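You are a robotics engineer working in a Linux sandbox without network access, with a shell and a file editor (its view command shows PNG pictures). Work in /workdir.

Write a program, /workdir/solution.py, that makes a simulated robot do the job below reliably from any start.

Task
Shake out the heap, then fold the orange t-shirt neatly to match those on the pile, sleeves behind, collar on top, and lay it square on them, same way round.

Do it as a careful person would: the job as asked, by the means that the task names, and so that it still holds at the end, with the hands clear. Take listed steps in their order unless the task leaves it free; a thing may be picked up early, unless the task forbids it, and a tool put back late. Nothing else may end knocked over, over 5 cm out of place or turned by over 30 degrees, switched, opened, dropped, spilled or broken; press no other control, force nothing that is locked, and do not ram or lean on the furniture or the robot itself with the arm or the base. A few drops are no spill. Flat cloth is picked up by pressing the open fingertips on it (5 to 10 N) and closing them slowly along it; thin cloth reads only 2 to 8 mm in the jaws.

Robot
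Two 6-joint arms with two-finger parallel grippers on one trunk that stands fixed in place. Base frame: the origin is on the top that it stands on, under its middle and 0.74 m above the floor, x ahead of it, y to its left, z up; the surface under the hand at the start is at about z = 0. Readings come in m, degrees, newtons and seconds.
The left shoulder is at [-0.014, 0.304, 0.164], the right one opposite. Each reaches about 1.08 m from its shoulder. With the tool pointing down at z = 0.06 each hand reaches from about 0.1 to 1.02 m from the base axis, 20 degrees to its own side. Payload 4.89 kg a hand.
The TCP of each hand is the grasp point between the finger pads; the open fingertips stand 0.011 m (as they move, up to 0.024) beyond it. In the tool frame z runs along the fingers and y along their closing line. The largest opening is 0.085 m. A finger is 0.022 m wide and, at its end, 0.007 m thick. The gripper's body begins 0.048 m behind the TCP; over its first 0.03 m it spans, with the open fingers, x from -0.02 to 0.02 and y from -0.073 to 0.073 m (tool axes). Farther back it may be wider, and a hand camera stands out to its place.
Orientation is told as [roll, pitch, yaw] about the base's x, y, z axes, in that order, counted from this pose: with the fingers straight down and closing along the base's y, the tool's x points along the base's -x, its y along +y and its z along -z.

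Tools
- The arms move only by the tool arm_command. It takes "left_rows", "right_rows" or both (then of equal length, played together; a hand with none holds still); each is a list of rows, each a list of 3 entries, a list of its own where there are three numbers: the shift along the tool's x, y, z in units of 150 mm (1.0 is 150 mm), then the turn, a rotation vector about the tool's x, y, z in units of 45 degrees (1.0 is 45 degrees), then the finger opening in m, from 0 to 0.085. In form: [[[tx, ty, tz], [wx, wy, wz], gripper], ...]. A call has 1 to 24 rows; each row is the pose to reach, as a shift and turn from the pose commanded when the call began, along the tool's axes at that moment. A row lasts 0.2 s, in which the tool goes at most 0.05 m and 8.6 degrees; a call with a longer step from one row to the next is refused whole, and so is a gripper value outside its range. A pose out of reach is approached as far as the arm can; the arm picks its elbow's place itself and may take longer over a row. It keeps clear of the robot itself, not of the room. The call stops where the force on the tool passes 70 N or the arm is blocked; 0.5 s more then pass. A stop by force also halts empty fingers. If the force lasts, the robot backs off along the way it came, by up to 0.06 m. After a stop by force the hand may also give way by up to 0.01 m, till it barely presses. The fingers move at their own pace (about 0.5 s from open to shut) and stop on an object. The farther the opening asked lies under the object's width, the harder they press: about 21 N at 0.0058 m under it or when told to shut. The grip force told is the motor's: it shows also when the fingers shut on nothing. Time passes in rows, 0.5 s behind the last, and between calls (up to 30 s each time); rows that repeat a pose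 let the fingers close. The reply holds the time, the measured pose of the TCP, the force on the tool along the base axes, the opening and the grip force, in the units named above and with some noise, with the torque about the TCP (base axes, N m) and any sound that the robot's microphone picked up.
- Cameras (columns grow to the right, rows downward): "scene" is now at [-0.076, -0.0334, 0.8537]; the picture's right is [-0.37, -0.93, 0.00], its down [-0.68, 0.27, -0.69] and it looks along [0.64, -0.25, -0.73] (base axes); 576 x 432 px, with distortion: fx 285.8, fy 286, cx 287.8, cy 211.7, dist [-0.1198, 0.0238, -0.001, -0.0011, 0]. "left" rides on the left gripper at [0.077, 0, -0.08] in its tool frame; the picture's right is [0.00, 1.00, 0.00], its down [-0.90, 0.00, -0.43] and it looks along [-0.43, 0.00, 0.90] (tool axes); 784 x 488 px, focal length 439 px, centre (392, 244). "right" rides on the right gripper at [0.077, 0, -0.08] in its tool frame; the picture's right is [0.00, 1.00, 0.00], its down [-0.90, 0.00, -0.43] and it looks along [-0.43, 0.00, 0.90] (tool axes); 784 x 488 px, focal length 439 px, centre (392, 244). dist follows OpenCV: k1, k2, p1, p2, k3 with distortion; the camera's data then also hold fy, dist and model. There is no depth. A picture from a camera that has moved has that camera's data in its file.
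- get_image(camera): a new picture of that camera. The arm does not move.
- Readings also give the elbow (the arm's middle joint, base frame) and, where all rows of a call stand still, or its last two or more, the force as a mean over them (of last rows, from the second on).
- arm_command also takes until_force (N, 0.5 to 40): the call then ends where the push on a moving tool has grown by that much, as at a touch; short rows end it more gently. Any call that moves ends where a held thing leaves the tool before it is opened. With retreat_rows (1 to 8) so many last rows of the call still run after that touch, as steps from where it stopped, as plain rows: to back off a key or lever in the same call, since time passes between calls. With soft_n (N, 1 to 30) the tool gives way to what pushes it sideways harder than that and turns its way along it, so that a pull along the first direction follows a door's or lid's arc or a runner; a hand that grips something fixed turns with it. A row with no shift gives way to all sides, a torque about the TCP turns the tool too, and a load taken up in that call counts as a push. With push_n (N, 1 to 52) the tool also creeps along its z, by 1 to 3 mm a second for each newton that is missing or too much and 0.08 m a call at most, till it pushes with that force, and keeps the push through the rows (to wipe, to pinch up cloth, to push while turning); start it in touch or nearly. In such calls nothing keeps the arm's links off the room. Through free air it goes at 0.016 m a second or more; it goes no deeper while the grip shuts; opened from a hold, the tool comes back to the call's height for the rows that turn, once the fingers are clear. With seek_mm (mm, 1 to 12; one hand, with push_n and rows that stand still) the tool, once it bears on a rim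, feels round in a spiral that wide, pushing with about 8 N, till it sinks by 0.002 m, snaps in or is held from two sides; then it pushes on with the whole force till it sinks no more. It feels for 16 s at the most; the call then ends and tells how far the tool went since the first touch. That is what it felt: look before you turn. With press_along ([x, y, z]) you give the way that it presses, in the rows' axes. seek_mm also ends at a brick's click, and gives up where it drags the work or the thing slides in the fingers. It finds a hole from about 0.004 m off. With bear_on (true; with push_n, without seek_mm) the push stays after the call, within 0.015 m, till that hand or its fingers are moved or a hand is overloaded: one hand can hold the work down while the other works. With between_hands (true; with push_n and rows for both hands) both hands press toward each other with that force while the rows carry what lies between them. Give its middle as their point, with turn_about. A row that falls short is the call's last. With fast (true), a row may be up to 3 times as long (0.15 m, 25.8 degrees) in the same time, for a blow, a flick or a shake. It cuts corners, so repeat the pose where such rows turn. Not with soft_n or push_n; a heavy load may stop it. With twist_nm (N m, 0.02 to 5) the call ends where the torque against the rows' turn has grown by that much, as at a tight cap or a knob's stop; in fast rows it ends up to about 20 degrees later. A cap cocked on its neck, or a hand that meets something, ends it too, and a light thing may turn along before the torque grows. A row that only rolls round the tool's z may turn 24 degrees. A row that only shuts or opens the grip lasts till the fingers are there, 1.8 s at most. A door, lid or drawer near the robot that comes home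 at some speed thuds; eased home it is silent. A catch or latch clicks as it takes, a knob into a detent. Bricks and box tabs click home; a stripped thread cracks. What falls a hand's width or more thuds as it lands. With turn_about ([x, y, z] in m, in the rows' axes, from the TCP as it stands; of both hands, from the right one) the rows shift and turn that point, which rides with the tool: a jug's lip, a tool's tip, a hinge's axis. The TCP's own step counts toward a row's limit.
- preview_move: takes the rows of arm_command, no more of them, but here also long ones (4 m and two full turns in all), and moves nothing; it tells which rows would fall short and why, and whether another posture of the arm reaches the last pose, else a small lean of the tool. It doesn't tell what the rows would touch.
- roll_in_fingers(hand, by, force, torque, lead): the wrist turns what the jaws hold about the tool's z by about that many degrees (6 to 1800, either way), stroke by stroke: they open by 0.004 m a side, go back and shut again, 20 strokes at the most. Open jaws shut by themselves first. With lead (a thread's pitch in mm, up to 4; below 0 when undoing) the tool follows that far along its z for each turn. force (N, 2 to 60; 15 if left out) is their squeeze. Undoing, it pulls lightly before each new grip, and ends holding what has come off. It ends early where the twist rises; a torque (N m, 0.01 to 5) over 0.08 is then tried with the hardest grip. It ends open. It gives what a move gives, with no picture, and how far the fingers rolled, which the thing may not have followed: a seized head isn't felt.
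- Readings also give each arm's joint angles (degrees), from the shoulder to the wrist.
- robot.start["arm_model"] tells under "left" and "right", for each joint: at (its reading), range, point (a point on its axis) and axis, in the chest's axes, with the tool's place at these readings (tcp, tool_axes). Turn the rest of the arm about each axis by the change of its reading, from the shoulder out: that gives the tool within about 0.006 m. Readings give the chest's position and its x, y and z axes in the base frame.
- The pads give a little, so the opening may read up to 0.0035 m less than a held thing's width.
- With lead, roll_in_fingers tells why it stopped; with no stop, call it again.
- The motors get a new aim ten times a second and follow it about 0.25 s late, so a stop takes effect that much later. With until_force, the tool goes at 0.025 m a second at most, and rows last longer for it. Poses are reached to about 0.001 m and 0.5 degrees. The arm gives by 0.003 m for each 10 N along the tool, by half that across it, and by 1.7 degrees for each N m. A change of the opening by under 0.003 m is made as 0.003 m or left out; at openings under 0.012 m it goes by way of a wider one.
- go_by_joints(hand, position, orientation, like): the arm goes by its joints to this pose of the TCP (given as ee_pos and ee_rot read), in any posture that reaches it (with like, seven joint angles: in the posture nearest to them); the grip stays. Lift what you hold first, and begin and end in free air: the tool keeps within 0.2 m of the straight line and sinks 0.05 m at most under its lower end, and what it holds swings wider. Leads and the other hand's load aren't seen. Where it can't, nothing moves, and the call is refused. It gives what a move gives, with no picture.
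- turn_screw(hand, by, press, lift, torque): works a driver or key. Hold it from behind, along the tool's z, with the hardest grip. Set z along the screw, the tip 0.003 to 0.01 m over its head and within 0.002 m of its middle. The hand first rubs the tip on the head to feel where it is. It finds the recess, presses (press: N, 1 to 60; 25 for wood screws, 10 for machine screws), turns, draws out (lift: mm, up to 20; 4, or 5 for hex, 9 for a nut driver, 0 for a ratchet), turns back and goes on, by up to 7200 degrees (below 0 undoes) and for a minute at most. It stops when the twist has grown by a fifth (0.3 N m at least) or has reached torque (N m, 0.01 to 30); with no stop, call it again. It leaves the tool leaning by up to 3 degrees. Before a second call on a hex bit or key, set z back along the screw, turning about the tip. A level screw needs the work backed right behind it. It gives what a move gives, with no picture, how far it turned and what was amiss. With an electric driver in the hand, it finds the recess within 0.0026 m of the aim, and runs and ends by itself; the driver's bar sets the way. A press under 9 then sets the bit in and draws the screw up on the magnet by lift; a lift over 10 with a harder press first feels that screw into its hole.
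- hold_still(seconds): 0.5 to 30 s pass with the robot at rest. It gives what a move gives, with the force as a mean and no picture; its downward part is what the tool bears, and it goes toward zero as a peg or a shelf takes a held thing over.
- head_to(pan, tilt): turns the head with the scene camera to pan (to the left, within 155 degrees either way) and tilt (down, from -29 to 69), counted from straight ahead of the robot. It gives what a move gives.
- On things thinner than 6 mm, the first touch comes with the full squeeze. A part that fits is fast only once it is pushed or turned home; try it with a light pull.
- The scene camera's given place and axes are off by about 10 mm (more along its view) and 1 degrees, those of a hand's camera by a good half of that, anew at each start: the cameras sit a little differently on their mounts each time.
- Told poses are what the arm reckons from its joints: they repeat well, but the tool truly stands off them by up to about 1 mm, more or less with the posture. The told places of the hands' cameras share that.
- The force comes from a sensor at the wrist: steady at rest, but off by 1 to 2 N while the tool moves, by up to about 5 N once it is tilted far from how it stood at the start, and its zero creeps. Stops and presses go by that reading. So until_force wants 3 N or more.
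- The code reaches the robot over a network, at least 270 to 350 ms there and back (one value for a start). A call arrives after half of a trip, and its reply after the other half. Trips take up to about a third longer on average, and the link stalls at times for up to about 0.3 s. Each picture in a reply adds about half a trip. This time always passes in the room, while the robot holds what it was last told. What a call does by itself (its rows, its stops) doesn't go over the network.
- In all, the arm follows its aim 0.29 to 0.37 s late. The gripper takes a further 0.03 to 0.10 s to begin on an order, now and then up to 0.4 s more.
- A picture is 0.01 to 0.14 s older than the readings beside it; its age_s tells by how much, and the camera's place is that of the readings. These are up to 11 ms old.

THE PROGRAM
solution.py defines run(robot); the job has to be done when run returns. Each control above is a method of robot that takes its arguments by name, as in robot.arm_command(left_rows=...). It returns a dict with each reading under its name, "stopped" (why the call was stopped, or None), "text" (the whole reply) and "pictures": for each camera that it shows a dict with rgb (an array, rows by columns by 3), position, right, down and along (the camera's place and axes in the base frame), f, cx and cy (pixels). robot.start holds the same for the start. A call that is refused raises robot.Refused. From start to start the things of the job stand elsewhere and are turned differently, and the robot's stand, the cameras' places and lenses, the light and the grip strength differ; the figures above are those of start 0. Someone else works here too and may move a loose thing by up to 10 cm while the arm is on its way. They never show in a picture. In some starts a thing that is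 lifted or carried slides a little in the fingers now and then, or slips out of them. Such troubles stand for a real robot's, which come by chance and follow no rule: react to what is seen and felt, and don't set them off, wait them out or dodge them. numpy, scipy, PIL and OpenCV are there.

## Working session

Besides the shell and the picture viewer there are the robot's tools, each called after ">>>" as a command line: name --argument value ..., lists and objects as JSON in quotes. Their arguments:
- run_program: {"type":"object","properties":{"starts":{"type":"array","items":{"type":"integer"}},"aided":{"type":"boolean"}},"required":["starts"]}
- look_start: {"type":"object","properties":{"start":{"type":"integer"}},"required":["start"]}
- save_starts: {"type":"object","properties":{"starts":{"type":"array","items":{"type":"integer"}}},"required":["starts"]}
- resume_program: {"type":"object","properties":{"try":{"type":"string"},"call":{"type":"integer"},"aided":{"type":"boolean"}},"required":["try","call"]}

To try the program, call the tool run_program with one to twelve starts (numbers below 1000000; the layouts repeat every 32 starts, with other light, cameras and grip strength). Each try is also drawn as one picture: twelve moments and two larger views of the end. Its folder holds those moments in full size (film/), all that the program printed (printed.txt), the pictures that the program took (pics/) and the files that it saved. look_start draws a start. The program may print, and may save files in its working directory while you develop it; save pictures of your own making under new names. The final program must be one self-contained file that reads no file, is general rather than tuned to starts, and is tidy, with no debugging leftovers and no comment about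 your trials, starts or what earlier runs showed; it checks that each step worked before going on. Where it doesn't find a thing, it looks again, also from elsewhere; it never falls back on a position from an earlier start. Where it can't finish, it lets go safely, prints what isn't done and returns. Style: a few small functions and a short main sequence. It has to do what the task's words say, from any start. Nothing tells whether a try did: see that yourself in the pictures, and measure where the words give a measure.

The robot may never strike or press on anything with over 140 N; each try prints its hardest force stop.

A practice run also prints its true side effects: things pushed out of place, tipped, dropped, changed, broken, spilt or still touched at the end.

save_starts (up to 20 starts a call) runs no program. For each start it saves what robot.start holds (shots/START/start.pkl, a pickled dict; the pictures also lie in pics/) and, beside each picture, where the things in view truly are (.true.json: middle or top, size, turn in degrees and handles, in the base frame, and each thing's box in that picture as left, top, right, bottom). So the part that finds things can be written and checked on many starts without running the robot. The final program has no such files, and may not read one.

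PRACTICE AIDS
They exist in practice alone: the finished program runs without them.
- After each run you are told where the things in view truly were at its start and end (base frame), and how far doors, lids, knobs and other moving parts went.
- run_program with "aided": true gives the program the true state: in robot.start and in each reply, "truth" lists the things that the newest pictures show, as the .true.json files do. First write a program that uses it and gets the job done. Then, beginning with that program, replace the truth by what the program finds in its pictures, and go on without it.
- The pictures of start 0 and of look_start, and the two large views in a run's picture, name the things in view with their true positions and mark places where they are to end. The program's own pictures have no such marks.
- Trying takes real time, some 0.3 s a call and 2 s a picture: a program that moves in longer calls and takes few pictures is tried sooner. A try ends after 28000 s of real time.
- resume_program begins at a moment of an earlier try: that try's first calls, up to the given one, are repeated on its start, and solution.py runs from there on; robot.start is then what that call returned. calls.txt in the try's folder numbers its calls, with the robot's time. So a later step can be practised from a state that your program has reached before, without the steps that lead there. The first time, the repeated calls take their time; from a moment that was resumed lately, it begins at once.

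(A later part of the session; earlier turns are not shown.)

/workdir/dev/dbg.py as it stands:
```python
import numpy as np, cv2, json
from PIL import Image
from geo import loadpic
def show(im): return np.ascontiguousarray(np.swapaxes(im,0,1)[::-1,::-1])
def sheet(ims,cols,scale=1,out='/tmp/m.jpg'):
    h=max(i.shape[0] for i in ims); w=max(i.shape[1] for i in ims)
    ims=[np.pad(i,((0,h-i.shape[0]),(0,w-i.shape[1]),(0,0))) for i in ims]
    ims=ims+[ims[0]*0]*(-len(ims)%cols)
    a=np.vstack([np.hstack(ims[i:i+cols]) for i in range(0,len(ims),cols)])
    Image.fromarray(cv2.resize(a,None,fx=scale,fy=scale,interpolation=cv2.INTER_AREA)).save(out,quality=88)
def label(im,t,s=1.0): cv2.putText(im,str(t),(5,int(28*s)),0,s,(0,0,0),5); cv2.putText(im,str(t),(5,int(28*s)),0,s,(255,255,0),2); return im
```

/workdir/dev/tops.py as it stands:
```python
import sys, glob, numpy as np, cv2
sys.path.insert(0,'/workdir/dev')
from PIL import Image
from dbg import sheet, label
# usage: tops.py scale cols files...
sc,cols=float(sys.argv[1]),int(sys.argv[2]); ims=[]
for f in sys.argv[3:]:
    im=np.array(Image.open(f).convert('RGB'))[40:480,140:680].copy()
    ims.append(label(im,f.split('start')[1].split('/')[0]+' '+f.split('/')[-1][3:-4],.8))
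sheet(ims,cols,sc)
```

>>> run_program --starts '[32,33,34,35,36,41,38,44,48,51,53,58]'

```text
start 32: the program crashed; ended at 57 s after 30 calls; force stops 0; side effects: none; picture: runs/007_start32/film.png
truly, at the start (base frame, m): orange t-shirt middle [0.45, -0.391, 0.002], its own corners (two of the hem, then the upper outer ends) [[0.502, -0.705, 0.002], [0.762, -0.449, 0.003], [0.557, -0.109, 0.003], [0.165, -0.494, 0.003]], the middle of its top edge [0.293, -0.232, 0.002], 100% lying open; folded orange t-shirt middle [0.253, 0.147, 0.031], turned 135.0 degrees; folded orange t-shirt middle [0.249, 0.139, 0.01], turned 132.0 degrees
truly, at the end (base frame, m): orange t-shirt middle [0.45, -0.391, 0.002], its own corners (two of the hem, then the upper outer ends) [[0.502, -0.705, 0.002], [0.762, -0.449, 0.003], [0.557, -0.109, 0.003], [0.165, -0.494, 0.003]], the middle of its top edge [0.293, -0.232, 0.002], 100% lying open
Traceback (most recent call last):
  File "solution.py", line 985, in run
    try: _run(robot)
         ~~~~^^^^^^^
  File "solution.py", line 892, in run
    cell.survey()
    ~~~~~~~~~~~^^
  File "solution.py", line 546, in survey
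    raise Trouble("the pile is not in view")
<run_path>.Trouble: the pile is not in view

start 33: the program ran to its end; ended at 29 s after 15 calls; force stops 0; side effects: none; picture: runs/007_start33/film.png
truly, at the start (base frame, m): orange t-shirt middle [0.456, -0.384, 0.002], its own corners (two of the hem, then the upper outer ends) [[0.507, -0.697, 0.002], [0.768, -0.442, 0.003], [0.564, -0.101, 0.003], [0.171, -0.485, 0.003]], the middle of its top edge [0.3, -0.223, 0.002], 100% lying open; folded orange t-shirt middle [0.248, 0.115, 0.031], turned 140.0 degrees; folded orange t-shirt middle [0.245, 0.101, 0.01], turned 137.0 degrees
truly, at the end (base frame, m): orange t-shirt middle [0.456, -0.384, 0.002], its own corners (two of the hem, then the upper outer ends) [[0.507, -0.697, 0.002], [0.768, -0.442, 0.003], [0.564, -0.101, 0.003], [0.171, -0.485, 0.003]], the middle of its top edge [0.3, -0.223, 0.002], 100% lying open
not done: the arms cannot make that move

start 34: the program ran to its end; ended at 46 s after 18 calls; force stops 0; side effects: none; picture: runs/007_start34/film.png
truly, at the start (base frame, m): orange t-shirt middle [0.452, -0.32, 0.002], its own corners (two of the hem, then the upper outer ends) [[0.504, -0.633, 0.002], [0.764, -0.377, 0.003], [0.559, -0.037, 0.003], [0.167, -0.422, 0.003]], the middle of its top edge [0.295, -0.16, 0.002], 100% lying open; folded orange t-shirt middle [0.257, 0.182, 0.031], turned 142.0 degrees; folded orange t-shirt middle [0.256, 0.166, 0.01], turned 140.0 degrees
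truly, at the end (base frame, m): orange t-shirt middle [0.452, -0.32, 0.002], its own corners (two of the hem, then the upper outer ends) [[0.504, -0.633, 0.002], [0.764, -0.377, 0.003], [0.559, -0.037, 0.003], [0.167, -0.422, 0.003]], the middle of its top edge [0.295, -0.16, 0.002], 100% lying open
not done: the hands did not get over the shirt

start 35: the program ran to its end; ended at 44 s after 18 calls; force stops 0; side effects: none; picture: runs/007_start35/film.png
truly, at the start (base frame, m): orange t-shirt middle [0.457, -0.311, 0.002], its own corners (two of the hem, then the upper outer ends) [[0.513, -0.623, 0.002], [0.77, -0.364, 0.003], [0.56, -0.027, 0.003], [0.174, -0.416, 0.003]], the middle of its top edge [0.298, -0.153, 0.002], 100% lying open
truly, at the end (base frame, m): orange t-shirt middle [0.457, -0.311, 0.002], its own corners (two of the hem, then the upper outer ends) [[0.513, -0.623, 0.002], [0.77, -0.364, 0.003], [0.56, -0.027, 0.003], [0.174, -0.416, 0.003]], the middle of its top edge [0.298, -0.153, 0.002], 100% lying open; folded orange t-shirt middle [0.254, 0.175, 0.031], turned 137.0 degrees; folded orange t-shirt middle [0.252, 0.165, 0.01], turned 135.0 degrees
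not done: the hands did not get over the shirt

start 36: the program ran to its end; ended at 44 s after 17 calls; force stops 0; side effects: none; picture: runs/007_start36/film.png
truly, at the start (base frame, m): orange t-shirt middle [0.477, -0.295, 0.002], its own corners (two of the hem, then the upper outer ends) [[0.533, -0.608, 0.002], [0.789, -0.349, 0.003], [0.58, -0.011, 0.003], [0.193, -0.401, 0.003]], the middle of its top edge [0.318, -0.138, 0.002], 100% lying open; folded orange t-shirt middle [0.269, 0.187, 0.031], turned 133.0 degrees
truly, at the end (base frame, m): orange t-shirt middle [0.477, -0.295, 0.002], its own corners (two of the hem, then the upper outer ends) [[0.533, -0.608, 0.002], [0.789, -0.349, 0.003], [0.58, -0.011, 0.003], [0.193, -0.401, 0.003]], the middle of its top edge [0.318, -0.138, 0.002], 100% lying open; folded orange t-shirt middle [0.264, 0.179, 0.01], turned 131.0 degrees; folded orange t-shirt middle [0.269, 0.187, 0.031], turned 133.0 degrees
not done: the hands did not get over the shirt

start 41: the program ran to its end; ended at 178 s after 68 calls; force stops 0; side effects: none; picture: runs/007_start41/film.png
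truly, at the start (base frame, m): orange t-shirt middle [0.459, -0.368, 0.002], its own corners (two of the hem, then the upper outer ends) [[0.516, -0.68, 0.002], [0.772, -0.42, 0.003], [0.561, -0.084, 0.003], [0.176, -0.475, 0.003]], the middle of its top edge [0.299, -0.211, 0.002], 100% lying open; folded orange t-shirt middle [0.25, 0.109, 0.031], turned 137.0 degrees; folded orange t-shirt middle [0.247, 0.099, 0.01], turned 135.0 degrees
truly, at the end (base frame, m): orange t-shirt middle [0.246, 0.109, 0.052], its own corners (two of the hem, then the upper outer ends) [[0.199, -0.01, 0.048], [0.107, 0.084, 0.05], [0.168, 0.072, 0.047], [0.266, 0.097, 0.046]], the middle of its top edge [0.174, 0.018, 0.052], 30% lying open

start 38: the program crashed; ended at 80 s after 33 calls; force stops 0; side effects: club tee is still touched; picture: runs/007_start38/film.png
truly, at the start (base frame, m): orange t-shirt middle [0.456, -0.112, 0.035], its own corners (two of the hem, then the upper outer ends) [[0.394, -0.164, 0.002], [0.438, -0.099, 0.002], [0.536, -0.168, 0.001], [0.361, -0.102, 0.004]], the middle of its top edge [0.55, -0.094, 0.001], 17% lying open
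truly, at the end (base frame, m): orange t-shirt middle [0.55, -0.164, 0.019], its own corners (two of the hem, then the upper outer ends) [[0.496, -0.228, 0.012], [0.5, -0.184, 0.002], [0.505, -0.083, 0.001], [0.418, -0.262, 0.004]], the middle of its top edge [0.486, -0.045, 0.012], 27% lying open
Traceback (most recent call last):
  File "solution.py", line 985, in run
    try: _run(robot)
         ~~~~^^^^^^^
  File "solution.py", line 894, in run
    side, frame = turn_over(cell, shake_out(cell))
                                  ~~~~~~~~~^^^^^^
  File "solution.py", line 780, in shake_out
    next(moves)(cell, shirt)
    ~~~~~~~~~~~^^^^^^^^^^^^^
  File "solution.py", line 930, in g
    try: r = f(*a, **k)
             ~^^^^^^^^^
  File "solution.py", line 695, in dangle
    cell.follow(path[LIFT + compact:HANG])
                ~~~~^^^^^^^^^^^^^^^^^^^^^
TypeError: slice indices must be integers or None or have an __index__ method

start 44: the program crashed; ended at 85 s after 32 calls; force stops 0; side effects: club tee is still touched; picture: runs/007_start44/film.png
truly, at the start (base frame, m): orange t-shirt middle [0.478, -0.162, 0.038], its own corners (two of the hem, then the upper outer ends) [[0.423, -0.125, 0.002], [0.476, -0.135, 0.002], [0.558, -0.234, 0.001], [0.417, -0.204, 0.001]], the middle of its top edge [0.5, -0.197, 0.052], 16% lying open; folded orange t-shirt middle [0.247, 0.208, 0.031], turned 141.0 degrees; folded orange t-shirt middle [0.245, 0.193, 0.01], turned 139.0 degrees
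truly, at the end (base frame, m): orange t-shirt middle [0.455, -0.123, 0.017], its own corners (two of the hem, then the upper outer ends) [[0.214, -0.124, 0.011], [0.341, -0.108, 0.002], [0.503, -0.12, 0.001], [0.376, -0.193, 0.014]], the middle of its top edge [0.613, -0.138, 0.002], 31% lying open; folded orange t-shirt middle [0.245, 0.193, 0.01], turned 139.0 degrees; folded orange t-shirt middle [0.247, 0.208, 0.031], turned 141.0 degrees
Traceback (most recent call last):
  File "solution.py", line 985, in run
    try: _run(robot)
         ~~~~^^^^^^^
  File "solution.py", line 894, in run
    side, frame = turn_over(cell, shake_out(cell))
                                  ~~~~~~~~~^^^^^^
  File "solution.py", line 780, in shake_out
    next(moves)(cell, shirt)
    ~~~~~~~~~~~^^^^^^^^^^^^^
  File "solution.py", line 930, in g
    try: r = f(*a, **k)
             ~^^^^^^^^^
  File "solution.py", line 695, in dangle
    cell.follow(path[LIFT + compact:HANG])
                ~~~~^^^^^^^^^^^^^^^^^^^^^
TypeError: slice indices must be integers or None or have an __index__ method

start 48: the program crashed; ended at 83 s after 32 calls; force stops 0; side effects: club tee is still touched; picture: runs/007_start48/film.png
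truly, at the start (base frame, m): orange t-shirt middle [0.423, -0.253, 0.038], its own corners (two of the hem, then the upper outer ends) [[0.411, -0.187, 0.002], [0.441, -0.232, 0.002], [0.429, -0.36, 0.001], [0.351, -0.239, 0.001]], the middle of its top edge [0.414, -0.293, 0.052], 16% lying open; folded orange t-shirt middle [0.518, 0.147, 0.031], turned 82.0 degrees; folded orange t-shirt middle [0.508, 0.151, 0.01], turned 79.0 degrees
truly, at the end (base frame, m): orange t-shirt middle [0.468, -0.279, 0.015], its own corners (two of the hem, then the upper outer ends) [[0.265, -0.207, 0.016], [0.307, -0.301, 0.002], [0.521, -0.362, 0.001], [0.332, -0.337, 0.015]], the middle of its top edge [0.592, -0.37, 0.015], 34% lying open; folded orange t-shirt middle [0.508, 0.151, 0.01], turned 79.0 degrees; folded orange t-shirt middle [0.518, 0.147, 0.031], turned 82.0 degrees
Traceback (most recent call last):
  File "solution.py", line 985, in run
    try: _run(robot)
         ~~~~^^^^^^^
  File "solution.py", line 894, in run
    side, frame = turn_over(cell, shake_out(cell))
                                  ~~~~~~~~~^^^^^^
  File "solution.py", line 780, in shake_out
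    next(moves)(cell, shirt)
    ~~~~~~~~~~~^^^^^^^^^^^^^
  File "solution.py", line 930, in g
    try: r = f(*a, **k)
             ~^^^^^^^^^
  File "solution.py", line 695, in dangle
    cell.follow(path[LIFT + compact:HANG])
                ~~~~^^^^^^^^^^^^^^^^^^^^^
TypeError: slice indices must be integers or None or have an __index__ method

start 51: the program crashed; ended at 135 s after 54 calls; force stops 0; side effects: club tee is still touched; picture: runs/007_start51/film.png
truly, at the start (base frame, m): orange t-shirt middle [0.456, -0.135, 0.035], its own corners (two of the hem, then the upper outer ends) [[0.518, -0.083, 0.002], [0.474, -0.148, 0.002], [0.376, -0.079, 0.001], [0.551, -0.145, 0.004]], the middle of its top edge [0.362, -0.153, 0.001], 17% lying open; folded orange t-shirt middle [0.228, 0.21, 0.031], turned 146.0 degrees; folded orange t-shirt middle [0.229, 0.194, 0.01], turned 144.0 degrees
truly, at the end (base frame, m): orange t-shirt middle [0.584, -0.111, 0.026], its own corners (two of the hem, then the upper outer ends) [[0.421, 0.018, 0.006], [0.662, -0.1, 0.037], [0.537, -0.189, 0.044], [0.512, -0.078, 0.045]], the middle of its top edge [0.544, -0.184, 0.002], 20% lying open; folded orange t-shirt middle [0.229, 0.194, 0.01], turned 144.0 degrees; folded orange t-shirt middle [0.228, 0.21, 0.031], turned 146.0 degrees
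Traceback (most recent call last):
  File "solution.py", line 985, in run
    try: _run(robot)
         ~~~~^^^^^^^
  File "solution.py", line 894, in run
    side, frame = turn_over(cell, shake_out(cell))
                                  ~~~~~~~~~^^^^^^
  File "solution.py", line 780, in shake_out
    next(moves)(cell, shirt)
    ~~~~~~~~~~~^^^^^^^^^^^^^
  File "solution.py", line 930, in g
    try: r = f(*a, **k)
             ~^^^^^^^^^
  File "solution.py", line 737, in spread_by_ends
    return dangle(cell, shirt)
  File "solution.py", line 930, in g
    try: r = f(*a, **k)
             ~^^^^^^^^^
  File "solution.py", line 695, in dangle
    cell.follow(path[LIFT + compact:HANG])
                ~~~~^^^^^^^^^^^^^^^^^^^^^
TypeError: slice indices must be integers or None or have an __index__ method

start 53: the program crashed; ended at 77 s after 32 calls; force stops 0; side effects: club tee is still touched; picture: runs/007_start53/film.png
truly, at the start (base frame, m): orange t-shirt middle [0.434, -0.085, 0.038], its own corners (two of the hem, then the upper outer ends) [[0.489, -0.122, 0.002], [0.436, -0.112, 0.002], [0.354, -0.013, 0.001], [0.495, -0.043, 0.001]], the middle of its top edge [0.412, -0.05, 0.052], 16% lying open; folded orange t-shirt middle [0.209, 0.238, 0.031], turned 132.0 degrees
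truly, at the end (base frame, m): orange t-shirt middle [0.454, -0.11, 0.018], its own corners (two of the hem, then the upper outer ends) [[0.298, -0.095, 0.002], [0.262, -0.064, 0.01], [0.456, -0.088, 0.043], [0.36, -0.051, 0.029]], the middle of its top edge [0.536, -0.108, 0.045], 26% lying open; folded orange t-shirt middle [0.203, 0.232, 0.01], turned 129.0 degrees; folded orange t-shirt middle [0.209, 0.238, 0.031], turned 132.0 degrees
Traceback (most recent call last):
  File "solution.py", line 985, in run
    try: _run(robot)
         ~~~~^^^^^^^
  File "solution.py", line 894, in run
    side, frame = turn_over(cell, shake_out(cell))
                                  ~~~~~~~~~^^^^^^
  File "solution.py", line 780, in shake_out
    next(moves)(cell, shirt)
    ~~~~~~~~~~~^^^^^^^^^^^^^
  File "solution.py", line 930, in g
    try: r = f(*a, **k)
             ~^^^^^^^^^
  File "solution.py", line 695, in dangle
    cell.follow(path[LIFT + compact:HANG])
                ~~~~^^^^^^^^^^^^^^^^^^^^^
TypeError: slice indices must be integers or None or have an __index__ method

start 58: the program crashed; ended at 126 s after 49 calls; force stops 0; side effects: club tee is still touched; picture: runs/007_start58/film.png
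truly, at the start (base frame, m): orange t-shirt middle [0.343, -0.252, 0.035], its own corners (two of the hem, then the upper outer ends) [[0.262, -0.245, 0.002], [0.339, -0.23, 0.002], [0.36, -0.348, 0.001], [0.283, -0.177, 0.004]], the middle of its top edge [0.422, -0.306, 0.001], 17% lying open; folded orange t-shirt middle [0.413, 0.165, 0.031], turned 86.0 degrees; folded orange t-shirt middle [0.404, 0.166, 0.01], turned 83.0 degrees
truly, at the end (base frame, m): orange t-shirt middle [0.412, -0.227, 0.023], its own corners (two of the hem, then the upper outer ends) [[0.417, -0.235, 0.049], [0.456, -0.217, 0.02], [0.287, -0.087, 0.003], [0.397, -0.187, 0.047]], the middle of its top edge [0.427, -0.174, 0.003], 25% lying open; folded orange t-shirt middle [0.404, 0.166, 0.01], turned 83.0 degrees; folded orange t-shirt middle [0.413, 0.165, 0.031], turned 86.0 degrees
Traceback (most recent call last):
  File "solution.py", line 985, in run
    try: _run(robot)
         ~~~~^^^^^^^
  File "solution.py", line 894, in run
    side, frame = turn_over(cell, shake_out(cell))
                                  ~~~~~~~~~^^^^^^
  File "solution.py", line 780, in shake_out
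    next(moves)(cell, shirt)
    ~~~~~~~~~~~^^^^^^^^^^^^^
  File "solution.py", line 930, in g
    try: r = f(*a, **k)
             ~^^^^^^^^^
  File "solution.py", line 737, in spread_by_ends
    return dangle(cell, shirt)
  File "solution.py", line 930, in g
    try: r = f(*a, **k)
             ~^^^^^^^^^
  File "solution.py", line 695, in dangle
    cell.follow(path[LIFT + compact:HANG])
                ~~~~^^^^^^^^^^^^^^^^^^^^^
TypeError: slice indices must be integers or None or have an __index__ method
```

```bash
cd /workdir/runs; for s in 32 33 34 35 36 41; do echo "== $s"; cut -c1-420 007_start$s/log.txt; done
```

```text
== 32
[   32   16 #9] find_table [ 0.914 -0.297  0.794] 
[   45   23 #11] picture 1 down
[   45   23 #11] look_down Shape(area 0.033 c [0.234 0.121] emb None) 
[   51   27 #13] picture 2 down
[   51   27 #13] look_down Shape(area 0.153 c [ 0.442 -0.377] emb [ 0.406 -0.344]) 
[   51   27 #13] rectangle ([ 0.451 -0.388  2.361], [0.468 0.426]) 
[   66   35 #18] picture 3 down
[   66   35 #18] look_down Shape(area 0.033 c [0.233 0.12 ] emb None) 
[   73   40 #20] picture 4 down
[   73   40 #20] look_down Shape(area 0.141 c [ 0.426 -0.366] emb [ 0.404 -0.342]) 
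[   73   40 #20] rectangle ([ 0.437 -0.371  2.392], [0.472 0.388]) 
[   86   48 #25] picture 5 down
[   86   48 #25] look_down Shape(area 0.031 c [0.228 0.116] emb None) 
[   91   52 #27] picture 6 down
[   91   52 #27] look_down Shape(area 0.121 c [ 0.407 -0.352] emb [ 0.402 -0.34 ]) 
[   91   52 #27] rectangle ([ 0.419 -0.353  2.411], [0.477 0.345]) 
[   99   56 #30] Traceback (most recent call last):
  File "solution.py", line 985, in run
    try: _run(robot)
         ~~~~^^^^^^^
  File "solution.py", line 892, in run
    cell.survey()
    ~~~~~~~~~~~^^
  File "solution.py", line 546, in survey
    raise Trouble("the pile is not in view")
<run_path>.Trouble: the pile is not in view

== 33
[   43   17 #10] find_table [ 0.912 -0.299  0.785] 
[   53   25 #12] picture 1 down
[   53   25 #12] look_down Shape(area 0.046 c [0.245 0.111] emb [0.285 0.151]) 
[   53   25 #12] rectangle ([0.246 0.112 0.838], [0.207 0.227]) 
[   61   28 #15] picture 2 look
[   61   28 #15] look Shape(area 0.181 c [ 0.454 -0.383] emb [ 0.41  -0.338]) 
[   61   28 #15] fit ([ 0.638 -0.568  2.343], 0.913) 
[   62   28 #15] fit ([ 0.636 -0.569  2.345], 0.884) 
[   62   28 #15] >> turn_over
[   68   28 #15] choose ((6, 3), [0.726 0.885 1.26  0.946 0.755 1.215]) 
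[   70   28 #15] !! plan the arms cannot make that move
[   70   28 #15] !! turn_over the arms cannot make that move
[   70   28 #15] end
== 34
[   39   17 #10] find_table [ 0.915 -0.23   0.785] 
[   50   25 #12] picture 1 down
[   50   25 #12] look_down Shape(area 0.045 c [0.256 0.177] emb [0.295 0.22 ]) 
[   50   25 #12] rectangle ([0.256 0.178 0.89 ], [0.207 0.225]) 
[   58   29 #15] picture 2 look
[   58   29 #15] look Shape(area 0.190 c [ 0.456 -0.326] emb [ 0.407 -0.275]) 
[   59   29 #15] fit ([ 0.633 -0.505  2.345], 1.000) 
[   59   29 #15] fit ([ 0.631 -0.506  2.342], 1.000) 
[   59   29 #15] >> turn_over
[   71   29 #15] choose ((6, 3), [0.58  0.579 0.577 0.578 0.563 0.643]) 
[   85   29 #15] choose ((6, 3), [0.63  0.519 0.411 0.791 0.409 0.75 ]) 
[   85   29 #15] plan (0, (19, 2, 6)) 
[   98   43 #16]   call:  left hand out of reach, approached as far as the arm can: row 22 (row 22: the arm would meet the other arm; short by 0.008 m and 2.0 degrees) model 0.012 k4 l[ 0.242 -0.242  0.168][-31.   4.   0.] F[ 2. -0.  1.] w0.085 r[ 0.524 -0.548  0.158][-48. -22.  19.] F[ 0. -1.  0.] w0.085
[  101   44 #17]   call:  left hand out of reach, approached as far as the arm can: row 1 (row 1: the arm would meet the other arm; short by 0.014 m and 4.0 degrees) right hand out of reach, approached as far as the arm can: row 1 (row 1: the arm would meet the other arm; short by 0.01 m and 1.0 degrees) model 0.012 k4 l[ 0.242 -0.241  0.168][-31.   4.   0.] F[2. 0. 0.] w0.085 r[ 0.524 -0.548  0.158][-48. -22.  19.] 
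[  103   46 #18]   call:  left hand out of reach, approached as far as the arm can: row 1 (row 1: the arm would meet the other arm; short by 0.015 m and 4.0 degrees) right hand out of reach, approached as far as the arm can: row 1 (row 1: the arm would meet the other arm; short by 0.01 m and 1.0 degrees) model 0.012 k4 l[ 0.242 -0.242  0.168][-31.   4.   0.] F[2. 0. 0.] w0.085 r[ 0.524 -0.548  0.158][-48. -22.  19.] 
[  103   46 #18] !! pinch the hands did not get over the shirt
[  103   46 #18] !! turn_over the hands did not get over the shirt
[  103   46 #18] end
== 35
[   39   17 #10] find_table [ 0.913 -0.231  0.785] 
[   50   25 #12] picture 1 down
[   50   25 #12] look_down Shape(area 0.046 c [0.254 0.171] emb [0.295 0.21 ]) 
[   50   25 #12] rectangle ([0.254 0.171 0.787], [0.206 0.227]) 
[   56   28 #15] picture 2 look
[   56   28 #15] look Shape(area 0.191 c [ 0.462 -0.318] emb [ 0.411 -0.267]) 
[   57   28 #15] fit ([ 0.641 -0.494  2.361], 1.000) 
[   57   28 #15] fit ([ 0.639 -0.496  2.356], 1.000) 
[   57   28 #15] >> turn_over
[   64   28 #15] choose ((6, 3), [0.212 0.245 0.249 0.317 0.256 0.256]) 
[   83   28 #15] choose ((6, 3), [0.088 0.206 0.233 0.233 0.408 0.407]) 
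[   85   28 #15] plan (0, (19, 2, 6)) 
[   95   42 #16]   call:  left hand out of reach, approached as far as the arm can: row 20 (row 20: the arm would meet the other arm; short by 0.022 m and 6.0 degrees) right hand out of reach, approached as far as the arm can: row 20 (row 20: the arm would meet the other arm; short by 0.01 m and 1.0 degrees) model 0.012 k28 l[ 0.244 -0.239  0.164][-31.   2.   1.] F[0. 0. 0.] w0.0851 r[ 0.534 -0.544  0.154][-47. -23. 
[   97   43 #17]   call:  left hand out of reach, approached as far as the arm can: row 1 (row 1: the arm would meet the other arm; short by 0.022 m and 6.0 degrees) right hand out of reach, approached as far as the arm can: row 1 (row 1: the arm would meet the other arm; short by 0.01 m and 1.0 degrees) model 0.012 k4 l[ 0.244 -0.239  0.164][-31.   2.   1.] F[0. 0. 0.] w0.0851 r[ 0.534 -0.544  0.154][-47. -23.  20.]
[   98   44 #18]   call: stopped in row 1 (left hand): the arm was blocked (arm near the other arm); the commanded pose is now the measured one left hand out of reach, approached as far as the arm can: row 1 (row 1: the arm would meet the other arm; short by 0.012 m and 4.0 degrees) right hand out of reach, approached as far as the arm can: row 1 (row 1: the arm would meet the other arm; short by 0.009 m and 1.0 degr
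[   98   44 #18] !! pinch the hands did not get over the shirt
[   98   44 #18] !! turn_over the hands did not get over the shirt
[   98   44 #18] end
== 36
[   37   16 #9] find_table [ 0.913 -0.232  0.785] 
[   46   24 #11] picture 1 down
[   46   24 #11] look_down Shape(area 0.046 c [0.268 0.18 ] emb [0.312 0.217]) 
[   46   24 #11] rectangle ([0.269 0.181 0.733], [0.206 0.226]) 
[   53   28 #14] picture 2 look
[   53   28 #14] look Shape(area 0.188 c [ 0.481 -0.3  ] emb [ 0.432 -0.251]) 
[   53   28 #14] fit ([ 0.662 -0.476  2.364], 1.000) 
[   53   28 #14] fit ([ 0.659 -0.479  2.359], 1.000) 
[   53   28 #14] >> turn_over
[   60   28 #14] choose ((6, 3), [0.665 0.631 0.5   0.489 0.597 0.488]) 
[   71   28 #14] choose ((6, 3), [0.631 0.715 0.557 0.767 0.377 0.934]) 
[   74   28 #14] plan (0, (19, 2, 6)) 
[   87   42 #15]   call:  left hand out of reach, approached as far as the arm can: row 21 (row 21: the arm would meet the other arm; short by 0.017 m and 5.0 degrees) right hand out of reach, approached as far as the arm can: row 21 (row 21: the arm would meet the other arm; short by 0.01 m and 1.0 degrees) model 0.012 k28 l[ 0.252 -0.238  0.145][-38.   0.   0.] F[ 0.  0. -0.] w0.0853 r[ 0.561 -0.541  0.138][-45. -2
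[   89   43 #16]   call:  left hand out of reach, approached as far as the arm can: row 1 (row 1: the arm would meet the other arm; short by 0.017 m and 5.0 degrees) right hand out of reach, approached as far as the arm can: row 1 (row 1: the arm would meet the other arm; short by 0.009 m and 1.0 degrees) model 0.016 k29 l[ 0.252 -0.237  0.146][-38.   0.   1.] F[ 0.  1. -0.] w0.0853 r[ 0.561 -0.542  0.137][-45. -25. 
[   90   44 #17]   call:  left hand out of reach, approached as far as the arm can: row 1 (row 1: the arm would meet the other arm; short by 0.018 m and 5.0 degrees) right hand out of reach, approached as far as the arm can: row 1 (row 1: the arm would meet the other arm; short by 0.008 m and 1.0 degrees) model 0.016 k29 l[ 0.252 -0.237  0.146][-38.   0.   1.] F[ 0.  0. -0.] w0.0853 r[ 0.561 -0.542  0.137][-44. -25. 
[   90   44 #17] !! pinch the hands did not get over the shirt
[   90   44 #17] !! turn_over the hands did not get over the shirt
[   90   44 #17] end
== 41
[   36   15 #9] find_table [ 0.912 -0.302  0.785] 
[   48   23 #11] picture 1 down
[   48   23 #11] look_down Shape(area 0.046 c [0.247 0.104] emb [0.291 0.144]) 
[   48   23 #11] rectangle ([0.247 0.105 0.795], [0.207 0.226]) 
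[   54   27 #14] picture 2 look
[   54   27 #14] look Shape(area 0.184 c [ 0.461 -0.369] emb [ 0.414 -0.323]) 
[   55   27 #14] fit ([ 0.646 -0.547  2.369], 0.971) 
[   55   27 #14] fit ([ 0.645 -0.549  2.371], 0.942) 
[   55   27 #14] >> turn_over
[   63   27 #14] choose ((6, 3), [0.836 0.874 0.862 0.953 0.726 1.746]) 
[   78   27 #14] choose ((6, 3), [1.214 1.06  0.814 1.57  1.558 0.985]) 
[   80   27 #14] plan (6, (19, 2, 6)) 
[   98   42 #17] aim [-0. -0.] [-0.004 -0.012]
[  200   51 #19] pinch  l[ 0.408 -0.141  0.002][-45.  -0.   0.] F[-0. -2.  6.] w0.0031 r[ 0.716 -0.467  0.005][-45. -16.  16.] F[-2.  1.  7.] w0.0043
[  358   63 #22] release l[0.438 0.078 0.015][-139.   -2.    1.] F[ 0. -1.  0.] w0.0028 r[ 0.099 -0.214  0.016][-139.   20.    5.] F[-0. -0.  1.] w0.004
[  389   75 #28] picture 3 look
[  389   75 #28] look Shape(area 0.145 c [ 0.369 -0.172] emb None) 
[  389   75 #28] fit ([ 0.149 -0.295  0.695], 0.967) 
[  389   75 #28] turn_over (1, [ 0.149 -0.295  0.695]) 
[  389   75 #28] >> fold_side
[  390   75 #28] plan (0, (16, 2, 6)) 
[  398   82 #31] aim [ 0. -0.] [-0. -0.]
[  419   87 #33] pinch  l[ 0.595 -0.255  0.003][40.  0. -0.] F[-2.  1.  8.] w0.0028 r[ 0.268 -0.413  0.005][40. 15. 12.] F[-2.  2.  7.] w0.0019
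[  465   91 #34] release l[ 0.418 -0.042  0.011][ 40. -26.  31.] F[ 0. -0.  1.] w0.0028 r[ 0.203 -0.335  0.011][ 40. -14.  47.] F[ 0.  1. -0.] w0.0019
[  496  102 #40] picture 4 look
[  496  102 #40] look Shape(area 0.099 c [ 0.338 -0.147] emb None) 
[  496  102 #40] fit ([ 0.155 -0.303  0.705], 0.980) 
[  496  102 #40] fold_side [ 0.155 -0.303  0.705] 
[  496  102 #40] >> fold_across
[  498  102 #40] plan (0, (16, 2, 6)) 
[  510  114 #44] aim [-0. -0.] [ 0. -0.]
[  557  123 #46] pinch  l[0.455 0.059 0.005][-139.   -8.    9.] F[-2.  0.  7.] w0.004 r[ 0.565 -0.058  0.003][-140.    7.   -9.] F[-0. -1.  6.] w0.0028
[  613  128 #47]   call:  left hand out of reach, approached as far as the arm can: row 18 (row 18: the arm would meet the other arm; short by 0.014 m and 1.0 degrees) right hand out of reach, approached as far as the arm can: row 18 (row 18: the arm would meet the other arm; short by 0.009 m and 0.0 degrees) model 0.007 k1 l[ 0.189 -0.163  0.126][-140.  -17.    1.] F[ 0.  0. -1.] w0.0037 r[ 0.294 -0.289  0.124][-139
[  632  128 #48]   call: stopped in row 1 (left hand): the arm was blocked (arm near the other arm); the commanded pose is now the measured one left hand out of reach, approached as far as the arm can: row 1 (row 1: the arm would meet the other arm; short by 0.019 m and 1.0 degrees) right hand out of reach, approached as far as the arm can: row 1 (row 1: the arm would meet the other arm; short by 0.018 m and 2.0 degr
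[  650  130 #49]   call: stopped in row 1 (left hand): the arm was blocked (arm near the other arm); the commanded pose is now the measured one left hand out of reach, approached as far as the arm can: row 1 (row 1: the arm would meet the other arm; short by 0.019 m and 1.0 degrees) right hand out of reach, approached as far as the arm can: row 1 (row 1: the arm would meet the other arm; short by 0.018 m and 2.0 degr
[  650  130 #49] release l[ 0.189 -0.163  0.126][-140.  -17.    1.] F[ 1.  0. -1.] w0.0037 r[ 0.294 -0.289  0.124][-139.    4.  -22.] F[-1.  0.  0.] w0.0028
[  680  141 #54] picture 5 down
[  680  141 #54] look_down Shape(area 0.046 c [ 0.245 -0.229] emb [ 0.286 -0.197]) 
[  680  141 #54] rectangle ([ 0.245 -0.227  0.722], [0.214 0.22 ]) 
[  680  141 #54] fold_across ([ 0.245 -0.227  0.722], [0.214 0.22 ]) 
[  680  141 #54] >> lay_on_pile
[  685  146 #56] picture 6 down
[  685  146 #56] look_down Shape(area 0.045 c [0.246 0.105] emb [0.291 0.144]) 
[  685  146 #56] rectangle ([0.247 0.106 0.789], [0.205 0.227]) 
[  685  146 #56] plan (0, (19, 2, 6)) 
[  694  155 #60] aim [-0. -0.] [-0. -0.]
[  720  160 #62] pinch  l[ 0.26  -0.102  0.01 ][-48.  -8.   9.] F[-0.  1.  6.] w0.0059 r[ 0.371 -0.228  0.009][131.   8.  -9.] F[-1.  0.  7.] w0.0071
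[  776  165 #63] release l[0.254 0.233 0.058][-45.  16.  26.] F[-1. -0.  1.] w0.0053 r[0.374 0.113 0.06 ][135.  29.  13.] F[-1.  0. -1.] w0.0065
[  814  177 #68] picture 7 down
[  814  177 #68] look_down Shape(area 0.054 c [0.239 0.101] emb [0.286 0.135]) 
[  814  177 #68] rectangle ([0.24  0.104 0.789], [0.244 0.234]) 
[  814  177 #68] end
```

View /workdir/runs/007_start41/film.png

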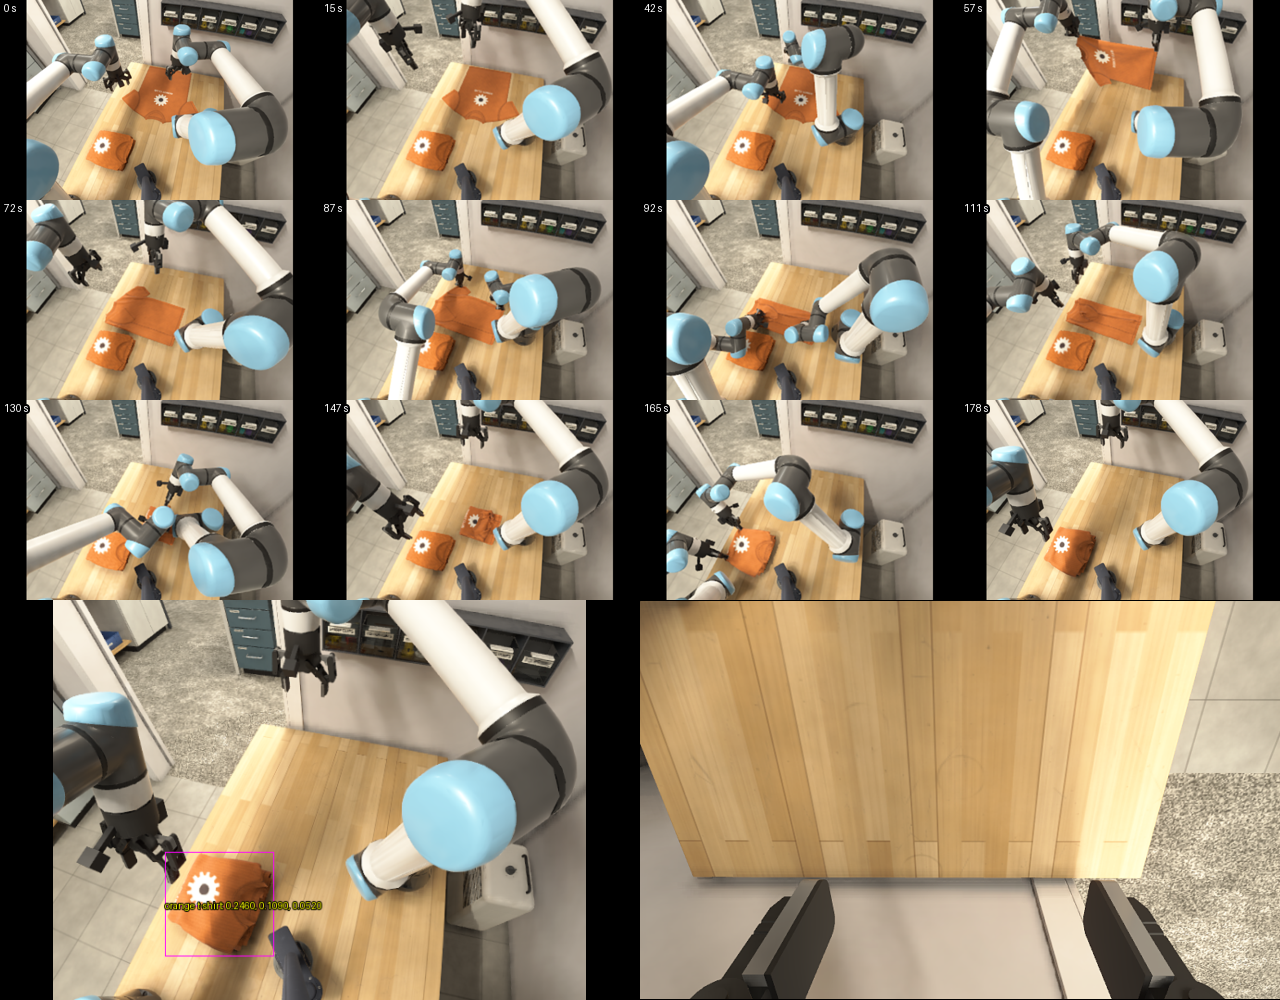

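```bash
cd /workdir; python3 dev/tops.py 0.8 3 runs/007_start41/top*.png runs/007_start32/top0[12]*.png; cd runs;  for s in 38 44 48 51 53 58; do echo "== $s"; grep -v '^ \|^Type' 007_start$s/log.txt | cut -c1-330; done
```

```text
== 38
[   44   17 #10] find_table [ 0.876 -0.197  0.785] 
[   54   25 #12] picture 1 down
[   54   25 #12] look_down Shape(area 0.045 c [0.215 0.218] emb [0.255 0.253]) 
[   54   25 #12] rectangle ([0.212 0.218 0.707], [0.208 0.228]) 
[   62   28 #15] picture 2 look
[   62   28 #15] look Shape(area 0.029 c [ 0.451 -0.116] emb None) 
[   62   28 #15] fit ([0.596 0.26  3.954], 0.420) 
[   63   28 #15] fit ([0.497 0.282 5.009], 0.377) 
[   63   28 #15] >> dangle
[   64   28 #15] choose ((6, 3), [0. 0. 0. 0. 0. 0.]) 
[   64   28 #15] plan (0, (19, 2, 6)) 
[   77   39 #18] aim [0. 0.] [-0. -0.]
[  127   44 #20] take_from_top True l[0.401 0.34  0.485][45.  0. -0.] F[ 0. -0. -0.] w0.0851 r[ 0.45  -0.116  0.067][90. -0.  0.] F[-1. -0.  1.] w0.0036
[  249   57 #23] release l[0.401 0.34  0.42 ][45.  0.  0.] F[ 0. -0.  0.] w0.0851 r[ 0.676 -0.163  0.014][90. -3.  2.] F[-0. -1.  1.] w0.0036
[  287   68 #29] picture 3 look
[  287   68 #29] look Shape(area 0.047 c [ 0.533 -0.179] emb None) 
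[  288   68 #29] fit ([ 0.868 -0.308  2.421], 0.522) 
[  288   68 #29] fit ([ 0.871 -0.277  3.263], 0.478) 
[  288   68 #29] >> dangle
[  288   68 #29] choose ((6, 3), [0. 0. 0. 0. 0. 0.]) 
[  288   68 #29] plan (0, (19, 2, 6)) 
[  296   76 #31] aim [0. 0.] [-0. -0.]
[  317   80 #33] pinch  l[0.4   0.34  0.419][45. -0. -0.] F[0. 0. 0.] w0.0851 r[ 0.421 -0.26   0.002][35. -0. -0.] F[ 1. -0.  5.] w0.0032
[  317   80 #33] Traceback (most recent call last):

== 44
[   38   16 #9] find_table [ 0.913 -0.236  0.777] 
[   47   24 #11] picture 1 down
[   47   24 #11] look_down Shape(area 0.046 c [0.246 0.205] emb [0.284 0.244]) 
[   47   24 #11] rectangle ([0.246 0.205 0.861], [0.208 0.228]) 
[   56   27 #14] picture 2 look
[   56   27 #14] look Shape(area 0.027 c [ 0.487 -0.16 ] emb None) 
[   56   27 #14] fit ([ 0.519 -0.552  1.225], 0.377) 
[   57   27 #14] fit ([ 0.847 -0.018  3.948], 0.362) 
[   57   27 #14] >> dangle
[   59   27 #14] choose ((6, 3), [0. 0. 0. 0. 0. 0.]) 
[   59   27 #14] plan (0, (19, 2, 6)) 
[   71   38 #17] aim [0. 0.] [-0. -0.]
[  109   43 #19] take_from_top True l[0.4   0.341 0.485][45. -0. -0.] F[-0. -0.  1.] w0.0851 r[ 0.489 -0.16   0.067][90. -0. -0.] F[-0. -0.  1.] w0.0043
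[  269   57 #22] release l[0.4  0.34 0.42][45. -0.  0.] F[-0.  0.  0.] w0.0851 r[ 0.613 -0.102  0.014][90.  0. -0.] F[-2. -0.  3.] w0.0049
[  315   68 #28] picture 3 look
[  315   68 #28] look Shape(area 0.056 c [ 0.434 -0.124] emb None) 
[  315   68 #28] fit ([ 0.199 -0.206  6.11 ], 0.493) 
[  316   68 #28] fit ([0.174 0.005 6.308], 0.333) 
[  316   68 #28] >> dangle
[  316   68 #28] choose ((6, 3), [0. 0. 0. 0. 0. 0.]) 
[  316   68 #28] plan (0, (19, 2, 6)) 
[  323   76 #30] aim [0. 0.] [-0.     0.004]
[  368   84 #32] pinch  l[0.399 0.341 0.42 ][45.  0. -0.] F[-1. -0.  0.] w0.0851 r[ 0.226 -0.122  0.002][ 2. -0. -0.] F[1. 1. 8.] w0.0049
[  368   84 #32] Traceback (most recent call last):

== 48
[   43   15 #9] find_table [ 0.683 -0.608  0.   ] 
[   53   24 #11] picture 1 down
[   53   24 #11] look_down Shape(area 0.046 c [0.515 0.146] emb [0.569 0.135]) 
[   53   24 #11] rectangle ([ 0.516  0.146 -0.164], [0.207 0.225]) 
[   62   28 #14] picture 2 look
[   62   28 #14] look Shape(area 0.028 c [ 0.428 -0.26 ] emb None) 
[   63   28 #14] fit ([ 0.721 -0.507  1.987], 0.377) 
[   64   28 #14] fit ([0.621 0.084 4.629], 0.406) 
[   64   28 #14] >> dangle
[   65   28 #14] choose ((6, 3), [0.029 0.    0.    0.    0.    0.   ]) 
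[   66   28 #14] plan (0, (19, 2, 6)) 
[   79   39 #17] aim [0. 0.] [-0. -0.]
[  132   44 #19] take_from_top True l[0.399 0.34  0.486][45.  0. -0.] F[ 0. -0.  1.] w0.0851 r[ 0.428 -0.259  0.067][90.  3.  1.] F[-0. -0.  1.] w0.0065
[  275   56 #22] release l[0.401 0.34  0.42 ][45. -0. -0.] F[-0. -0.  1.] w0.0851 r[ 0.624 -0.315  0.017][79.  3.  0.] F[-2. -0.  3.] w0.0065
[  305   68 #28] picture 3 look
[  305   68 #28] look Shape(area 0.063 c [ 0.457 -0.277] emb None) 
[  305   68 #28] fit ([ 0.248 -0.61   0.735], 0.420) 
[  305   68 #28] fit ([ 0.38  -0.669  1.568], 0.406) 
[  305   68 #28] >> dangle
[  306   68 #28] choose ((6, 3), [0.    0.    0.    0.    0.029 0.029]) 
[  306   68 #28] plan (0, (19, 2, 6)) 
[  313   75 #30] aim [0. 0.] [-0. -0.]
[  361   83 #32] pinch  l[0.401 0.341 0.42 ][45. -0. -0.] F[-0. -1.  0.] w0.0851 r[ 0.293 -0.174  0.004][-32.  10.  -6.] F[ 0. -1.  7.] w0.004
[  361   83 #32] Traceback (most recent call last):

== 51
[   41   15 #9] find_table [ 0.878 -0.193  0.785] 
[   53   24 #11] picture 1 down
[   53   24 #11] look_down Shape(area 0.046 c [0.228 0.207] emb [0.264 0.252]) 
[   53   24 #11] rectangle ([0.228 0.208 0.94 ], [0.207 0.227]) 
[   60   27 #14] picture 2 look
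[   60   27 #14] look Shape(area 0.029 c [ 0.46  -0.133] emb None) 
[   61   27 #14] fit ([ 0.307 -0.506  0.794], 0.435) 
[   62   27 #14] fit ([ 0.464 -0.536  1.992], 0.420) 
[   62   27 #14] >> dangle
[   63   27 #14] choose ((6, 3), [0. 0. 0. 0. 0. 0.]) 
[   63   27 #14] plan (0, (19, 2, 6)) 
[   76   38 #17] aim [0. 0.] [-0. -0.]
[  124   42 #19] take_from_top True l[0.4   0.34  0.486][45.  0. -0.] F[ 0. -1.  0.] w0.0851 r[ 0.461 -0.135  0.068][90. -0.  0.] F[-0.  0.  1.] w0.0045
[  251   56 #22] release l[0.4   0.341 0.42 ][45.  0. -0.] F[ 0. -1. -0.] w0.0851 r[ 0.64  -0.119  0.014][90.  0. -0.] F[-0.  0.  2.] w0.0045
[  293   67 #28] picture 3 look
[  293   67 #28] look Shape(area 0.043 c [ 0.514 -0.13 ] emb None) 
[  294   67 #28] fit ([0.45  0.256 4.542], 0.478) 
[  294   67 #28] fit ([0.315 0.2   5.608], 0.464) 
[  294   67 #28] >> dangle
[  294   67 #28] choose ((6, 3), [0. 0. 0. 0. 0. 0.]) 
[  294   67 #28] plan (0, (19, 2, 6)) 
[  304   78 #31] aim [0. 0.] [ 0. -0.]
[  328   88 #37] take_from_top False l[0.4   0.34  0.463][45.  0.  0.] F[ 0. -1.  1.] w0.0851 r[ 0.514 -0.13   0.045][90. -0.  0.] F[-1.  0.  0.] w0.04
[  333   89 #39] aim [0. 0.] [ 0. -0.]
[  362   94 #41] pinch  l[0.4   0.339 0.42 ][45. -0.  0.] F[ 0. -0.  0.] w0.0851 r[ 0.515 -0.13   0.006][90. -0. -0.] F[ 0. -0.  7.] w0.0064
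[  460  108 #44] release l[0.4  0.34 0.42][45. -0. -0.] F[ 0. -0.  0.] w0.0851 r[ 0.653 -0.113  0.015][90.  0. -0.] F[-2.  0.  5.] w0.0061
[  498  119 #50] picture 4 look
[  498  119 #50] look Shape(area 0.037 c [ 0.566 -0.091] emb None) 
[  498  119 #50] fit ([0.963 0.042 3.145], 0.391) 
[  498  119 #50] fit ([ 0.395 -0.463  1.455], 0.391) 
[  498  119 #50] >> spread_by_ends
[  498  119 #50] >> dangle
[  499  119 #50] choose ((6, 3), [0. 0. 0. 0. 0. 0.]) 
[  499  119 #50] plan (0, (19, 2, 6)) 
[  505  126 #52] aim [0. 0.] [-0. -0.]
[  540  134 #54] pinch  l[0.4  0.34 0.42][45. -0. -0.] F[ 1. -0.  1.] w0.0851 r[0.429 0.012 0.002][-38.  -0.  -0.] F[1. 1. 7.] w0.0045
[  540  134 #54] Traceback (most recent call last):

== 53
[   40   16 #9] find_table [ 0.844 -0.161  0.785] 
[   52   24 #11] picture 1 down
[   52   24 #11] look_down Shape(area 0.046 c [0.211 0.234] emb [0.253 0.269]) 
[   52   24 #11] rectangle ([0.209 0.235 0.73 ], [0.209 0.228]) 
[   59   27 #14] picture 2 look
[   59   27 #14] look Shape(area 0.028 c [ 0.426 -0.087] emb None) 
[   60   27 #14] fit ([ 0.412 -0.481  1.114], 0.391) 
[   61   27 #14] fit ([ 0.528 -0.469  2.244], 0.406) 
[   61   27 #14] >> dangle
[   62   27 #14] choose ((6, 3), [0. 0. 0. 0. 0. 0.]) 
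[   63   27 #14] plan (0, (19, 2, 6)) 
[   74   37 #17] aim [0. 0.] [-0. -0.]
[  126   42 #19] take_from_top True l[0.399 0.34  0.485][45.  0.  0.] F[ 0. -0.  0.] w0.0853 r[ 0.426 -0.086  0.068][90. -0. -0.] F[-0. -1.  0.] w0.0043
[  260   56 #22] release l[0.4   0.341 0.421][45. -0. -0.] F[0. 0. 0.] w0.0853 r[ 0.607 -0.128  0.016][90. -1.  0.] F[-1. -1.  2.] w0.0043
[  297   67 #28] picture 3 look
[  297   67 #28] look Shape(area 0.046 c [ 0.437 -0.111] emb None) 
[  297   67 #28] fit ([ 0.157 -0.224 -0.093], 0.319) 
[  297   67 #28] fit ([ 0.25  -0.028  0.206], 0.493) 
[  297   67 #28] >> dangle
[  298   67 #28] choose ((6, 3), [0. 0. 0. 0. 0. 0.]) 
[  298   67 #28] plan (0, (19, 2, 6)) 
[  305   73 #30] aim [0. 0.] [-0. -0.]
[  323   77 #32] pinch  l[0.4   0.341 0.42 ][45.  0. -0.] F[-0.  0.  1.] w0.0853 r[ 0.283 -0.066  0.003][-14.  -0.  -0.] F[-1. -1.  7.] w0.0032
[  323   77 #32] Traceback (most recent call last):

== 58
[   38   16 #10] find_table [ 0.581 -0.609  0.   ] 
[   50   24 #12] picture 1 down
[   50   24 #12] look_down Shape(area 0.045 c [0.41  0.162] emb [0.464 0.154]) 
[   50   24 #12] rectangle ([ 0.411  0.162 -0.092], [0.207 0.222]) 
[   57   28 #15] picture 2 look
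[   57   28 #15] look Shape(area 0.029 c [ 0.336 -0.251] emb None) 
[   57   28 #15] fit ([ 0.727 -0.18   2.937], 0.348) 
[   58   28 #15] fit ([0.635 0.012 4.264], 0.391) 
[   58   28 #15] >> dangle
[   59   28 #15] choose ((6, 3), [0. 0. 0. 0. 0. 0.]) 
[   60   28 #15] plan (0, (19, 2, 6)) 
[   72   38 #18] aim [0. 0.] [-0. -0.]
[  115   43 #20] take_from_top True l[0.399 0.34  0.486][45. -0. -0.] F[0. 0. 0.] w0.0851 r[ 0.337 -0.253  0.067][90.  5.  1.] F[0. 0. 1.] w0.0044
[  252   57 #23] release l[0.4  0.34 0.42][45. -0. -0.] F[-0. -0. -0.] w0.0851 r[ 0.478 -0.319  0.014][44.  4.  2.] F[-0.  0.  1.] w0.0044
[  289   66 #28] picture 3 look
[  289   66 #28] look Shape(area 0.043 c [ 0.377 -0.22 ] emb None) 
[  289   66 #28] fit ([ 0.524 -0.544  1.607], 0.420) 
[  290   66 #28] fit ([ 0.542 -0.541  2.455], 0.464) 
[  290   66 #28] >> dangle
[  290   66 #28] choose ((6, 3), [0. 0. 0. 0. 0. 0.]) 
[  290   66 #28] plan (0, (19, 2, 6)) 
[  300   76 #31] aim [0. 0.] [-0. -0.]
[  330   84 #36] take_from_top True l[0.401 0.34  0.464][45. -0.  0.] F[-0.  0.  0.] w0.0851 r[ 0.378 -0.22   0.045][90.  3.  3.] F[ 0. -0.  1.] w0.0036
[  472   97 #39] release l[0.4   0.34  0.421][45.  0.  0.] F[1. 0. 0.] w0.0851 r[ 0.479 -0.305  0.014][45.  4.  2.] F[-1.  1.  4.] w0.0036
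[  499  106 #44] picture 4 look
[  499  106 #44] look Shape(area 0.046 c [ 0.402 -0.205] emb None) 
[  499  106 #44] fit ([ 0.544 -0.318  1.888], 0.391) 
[  499  106 #44] fit ([0.294 0.114 5.474], 0.435) 
[  499  106 #44] >> spread_by_ends
[  499  106 #44] >> dangle
[  500  106 #44] choose ((6, 3), [0.    0.    0.029 0.    0.    0.   ]) 
[  500  106 #44] plan (0, (19, 2, 6)) 
[  510  117 #47] aim [0. 0.] [-0.     0.004]
[  550  126 #49] pinch  l[0.4  0.34 0.42][45.  0. -0.] F[0. 0. 0.] w0.0851 r[ 0.375 -0.065  0.002][103.  -0.   0.] F[-0.  0.  6.] w0.004
[  550  126 #49] Traceback (most recent call last):
```

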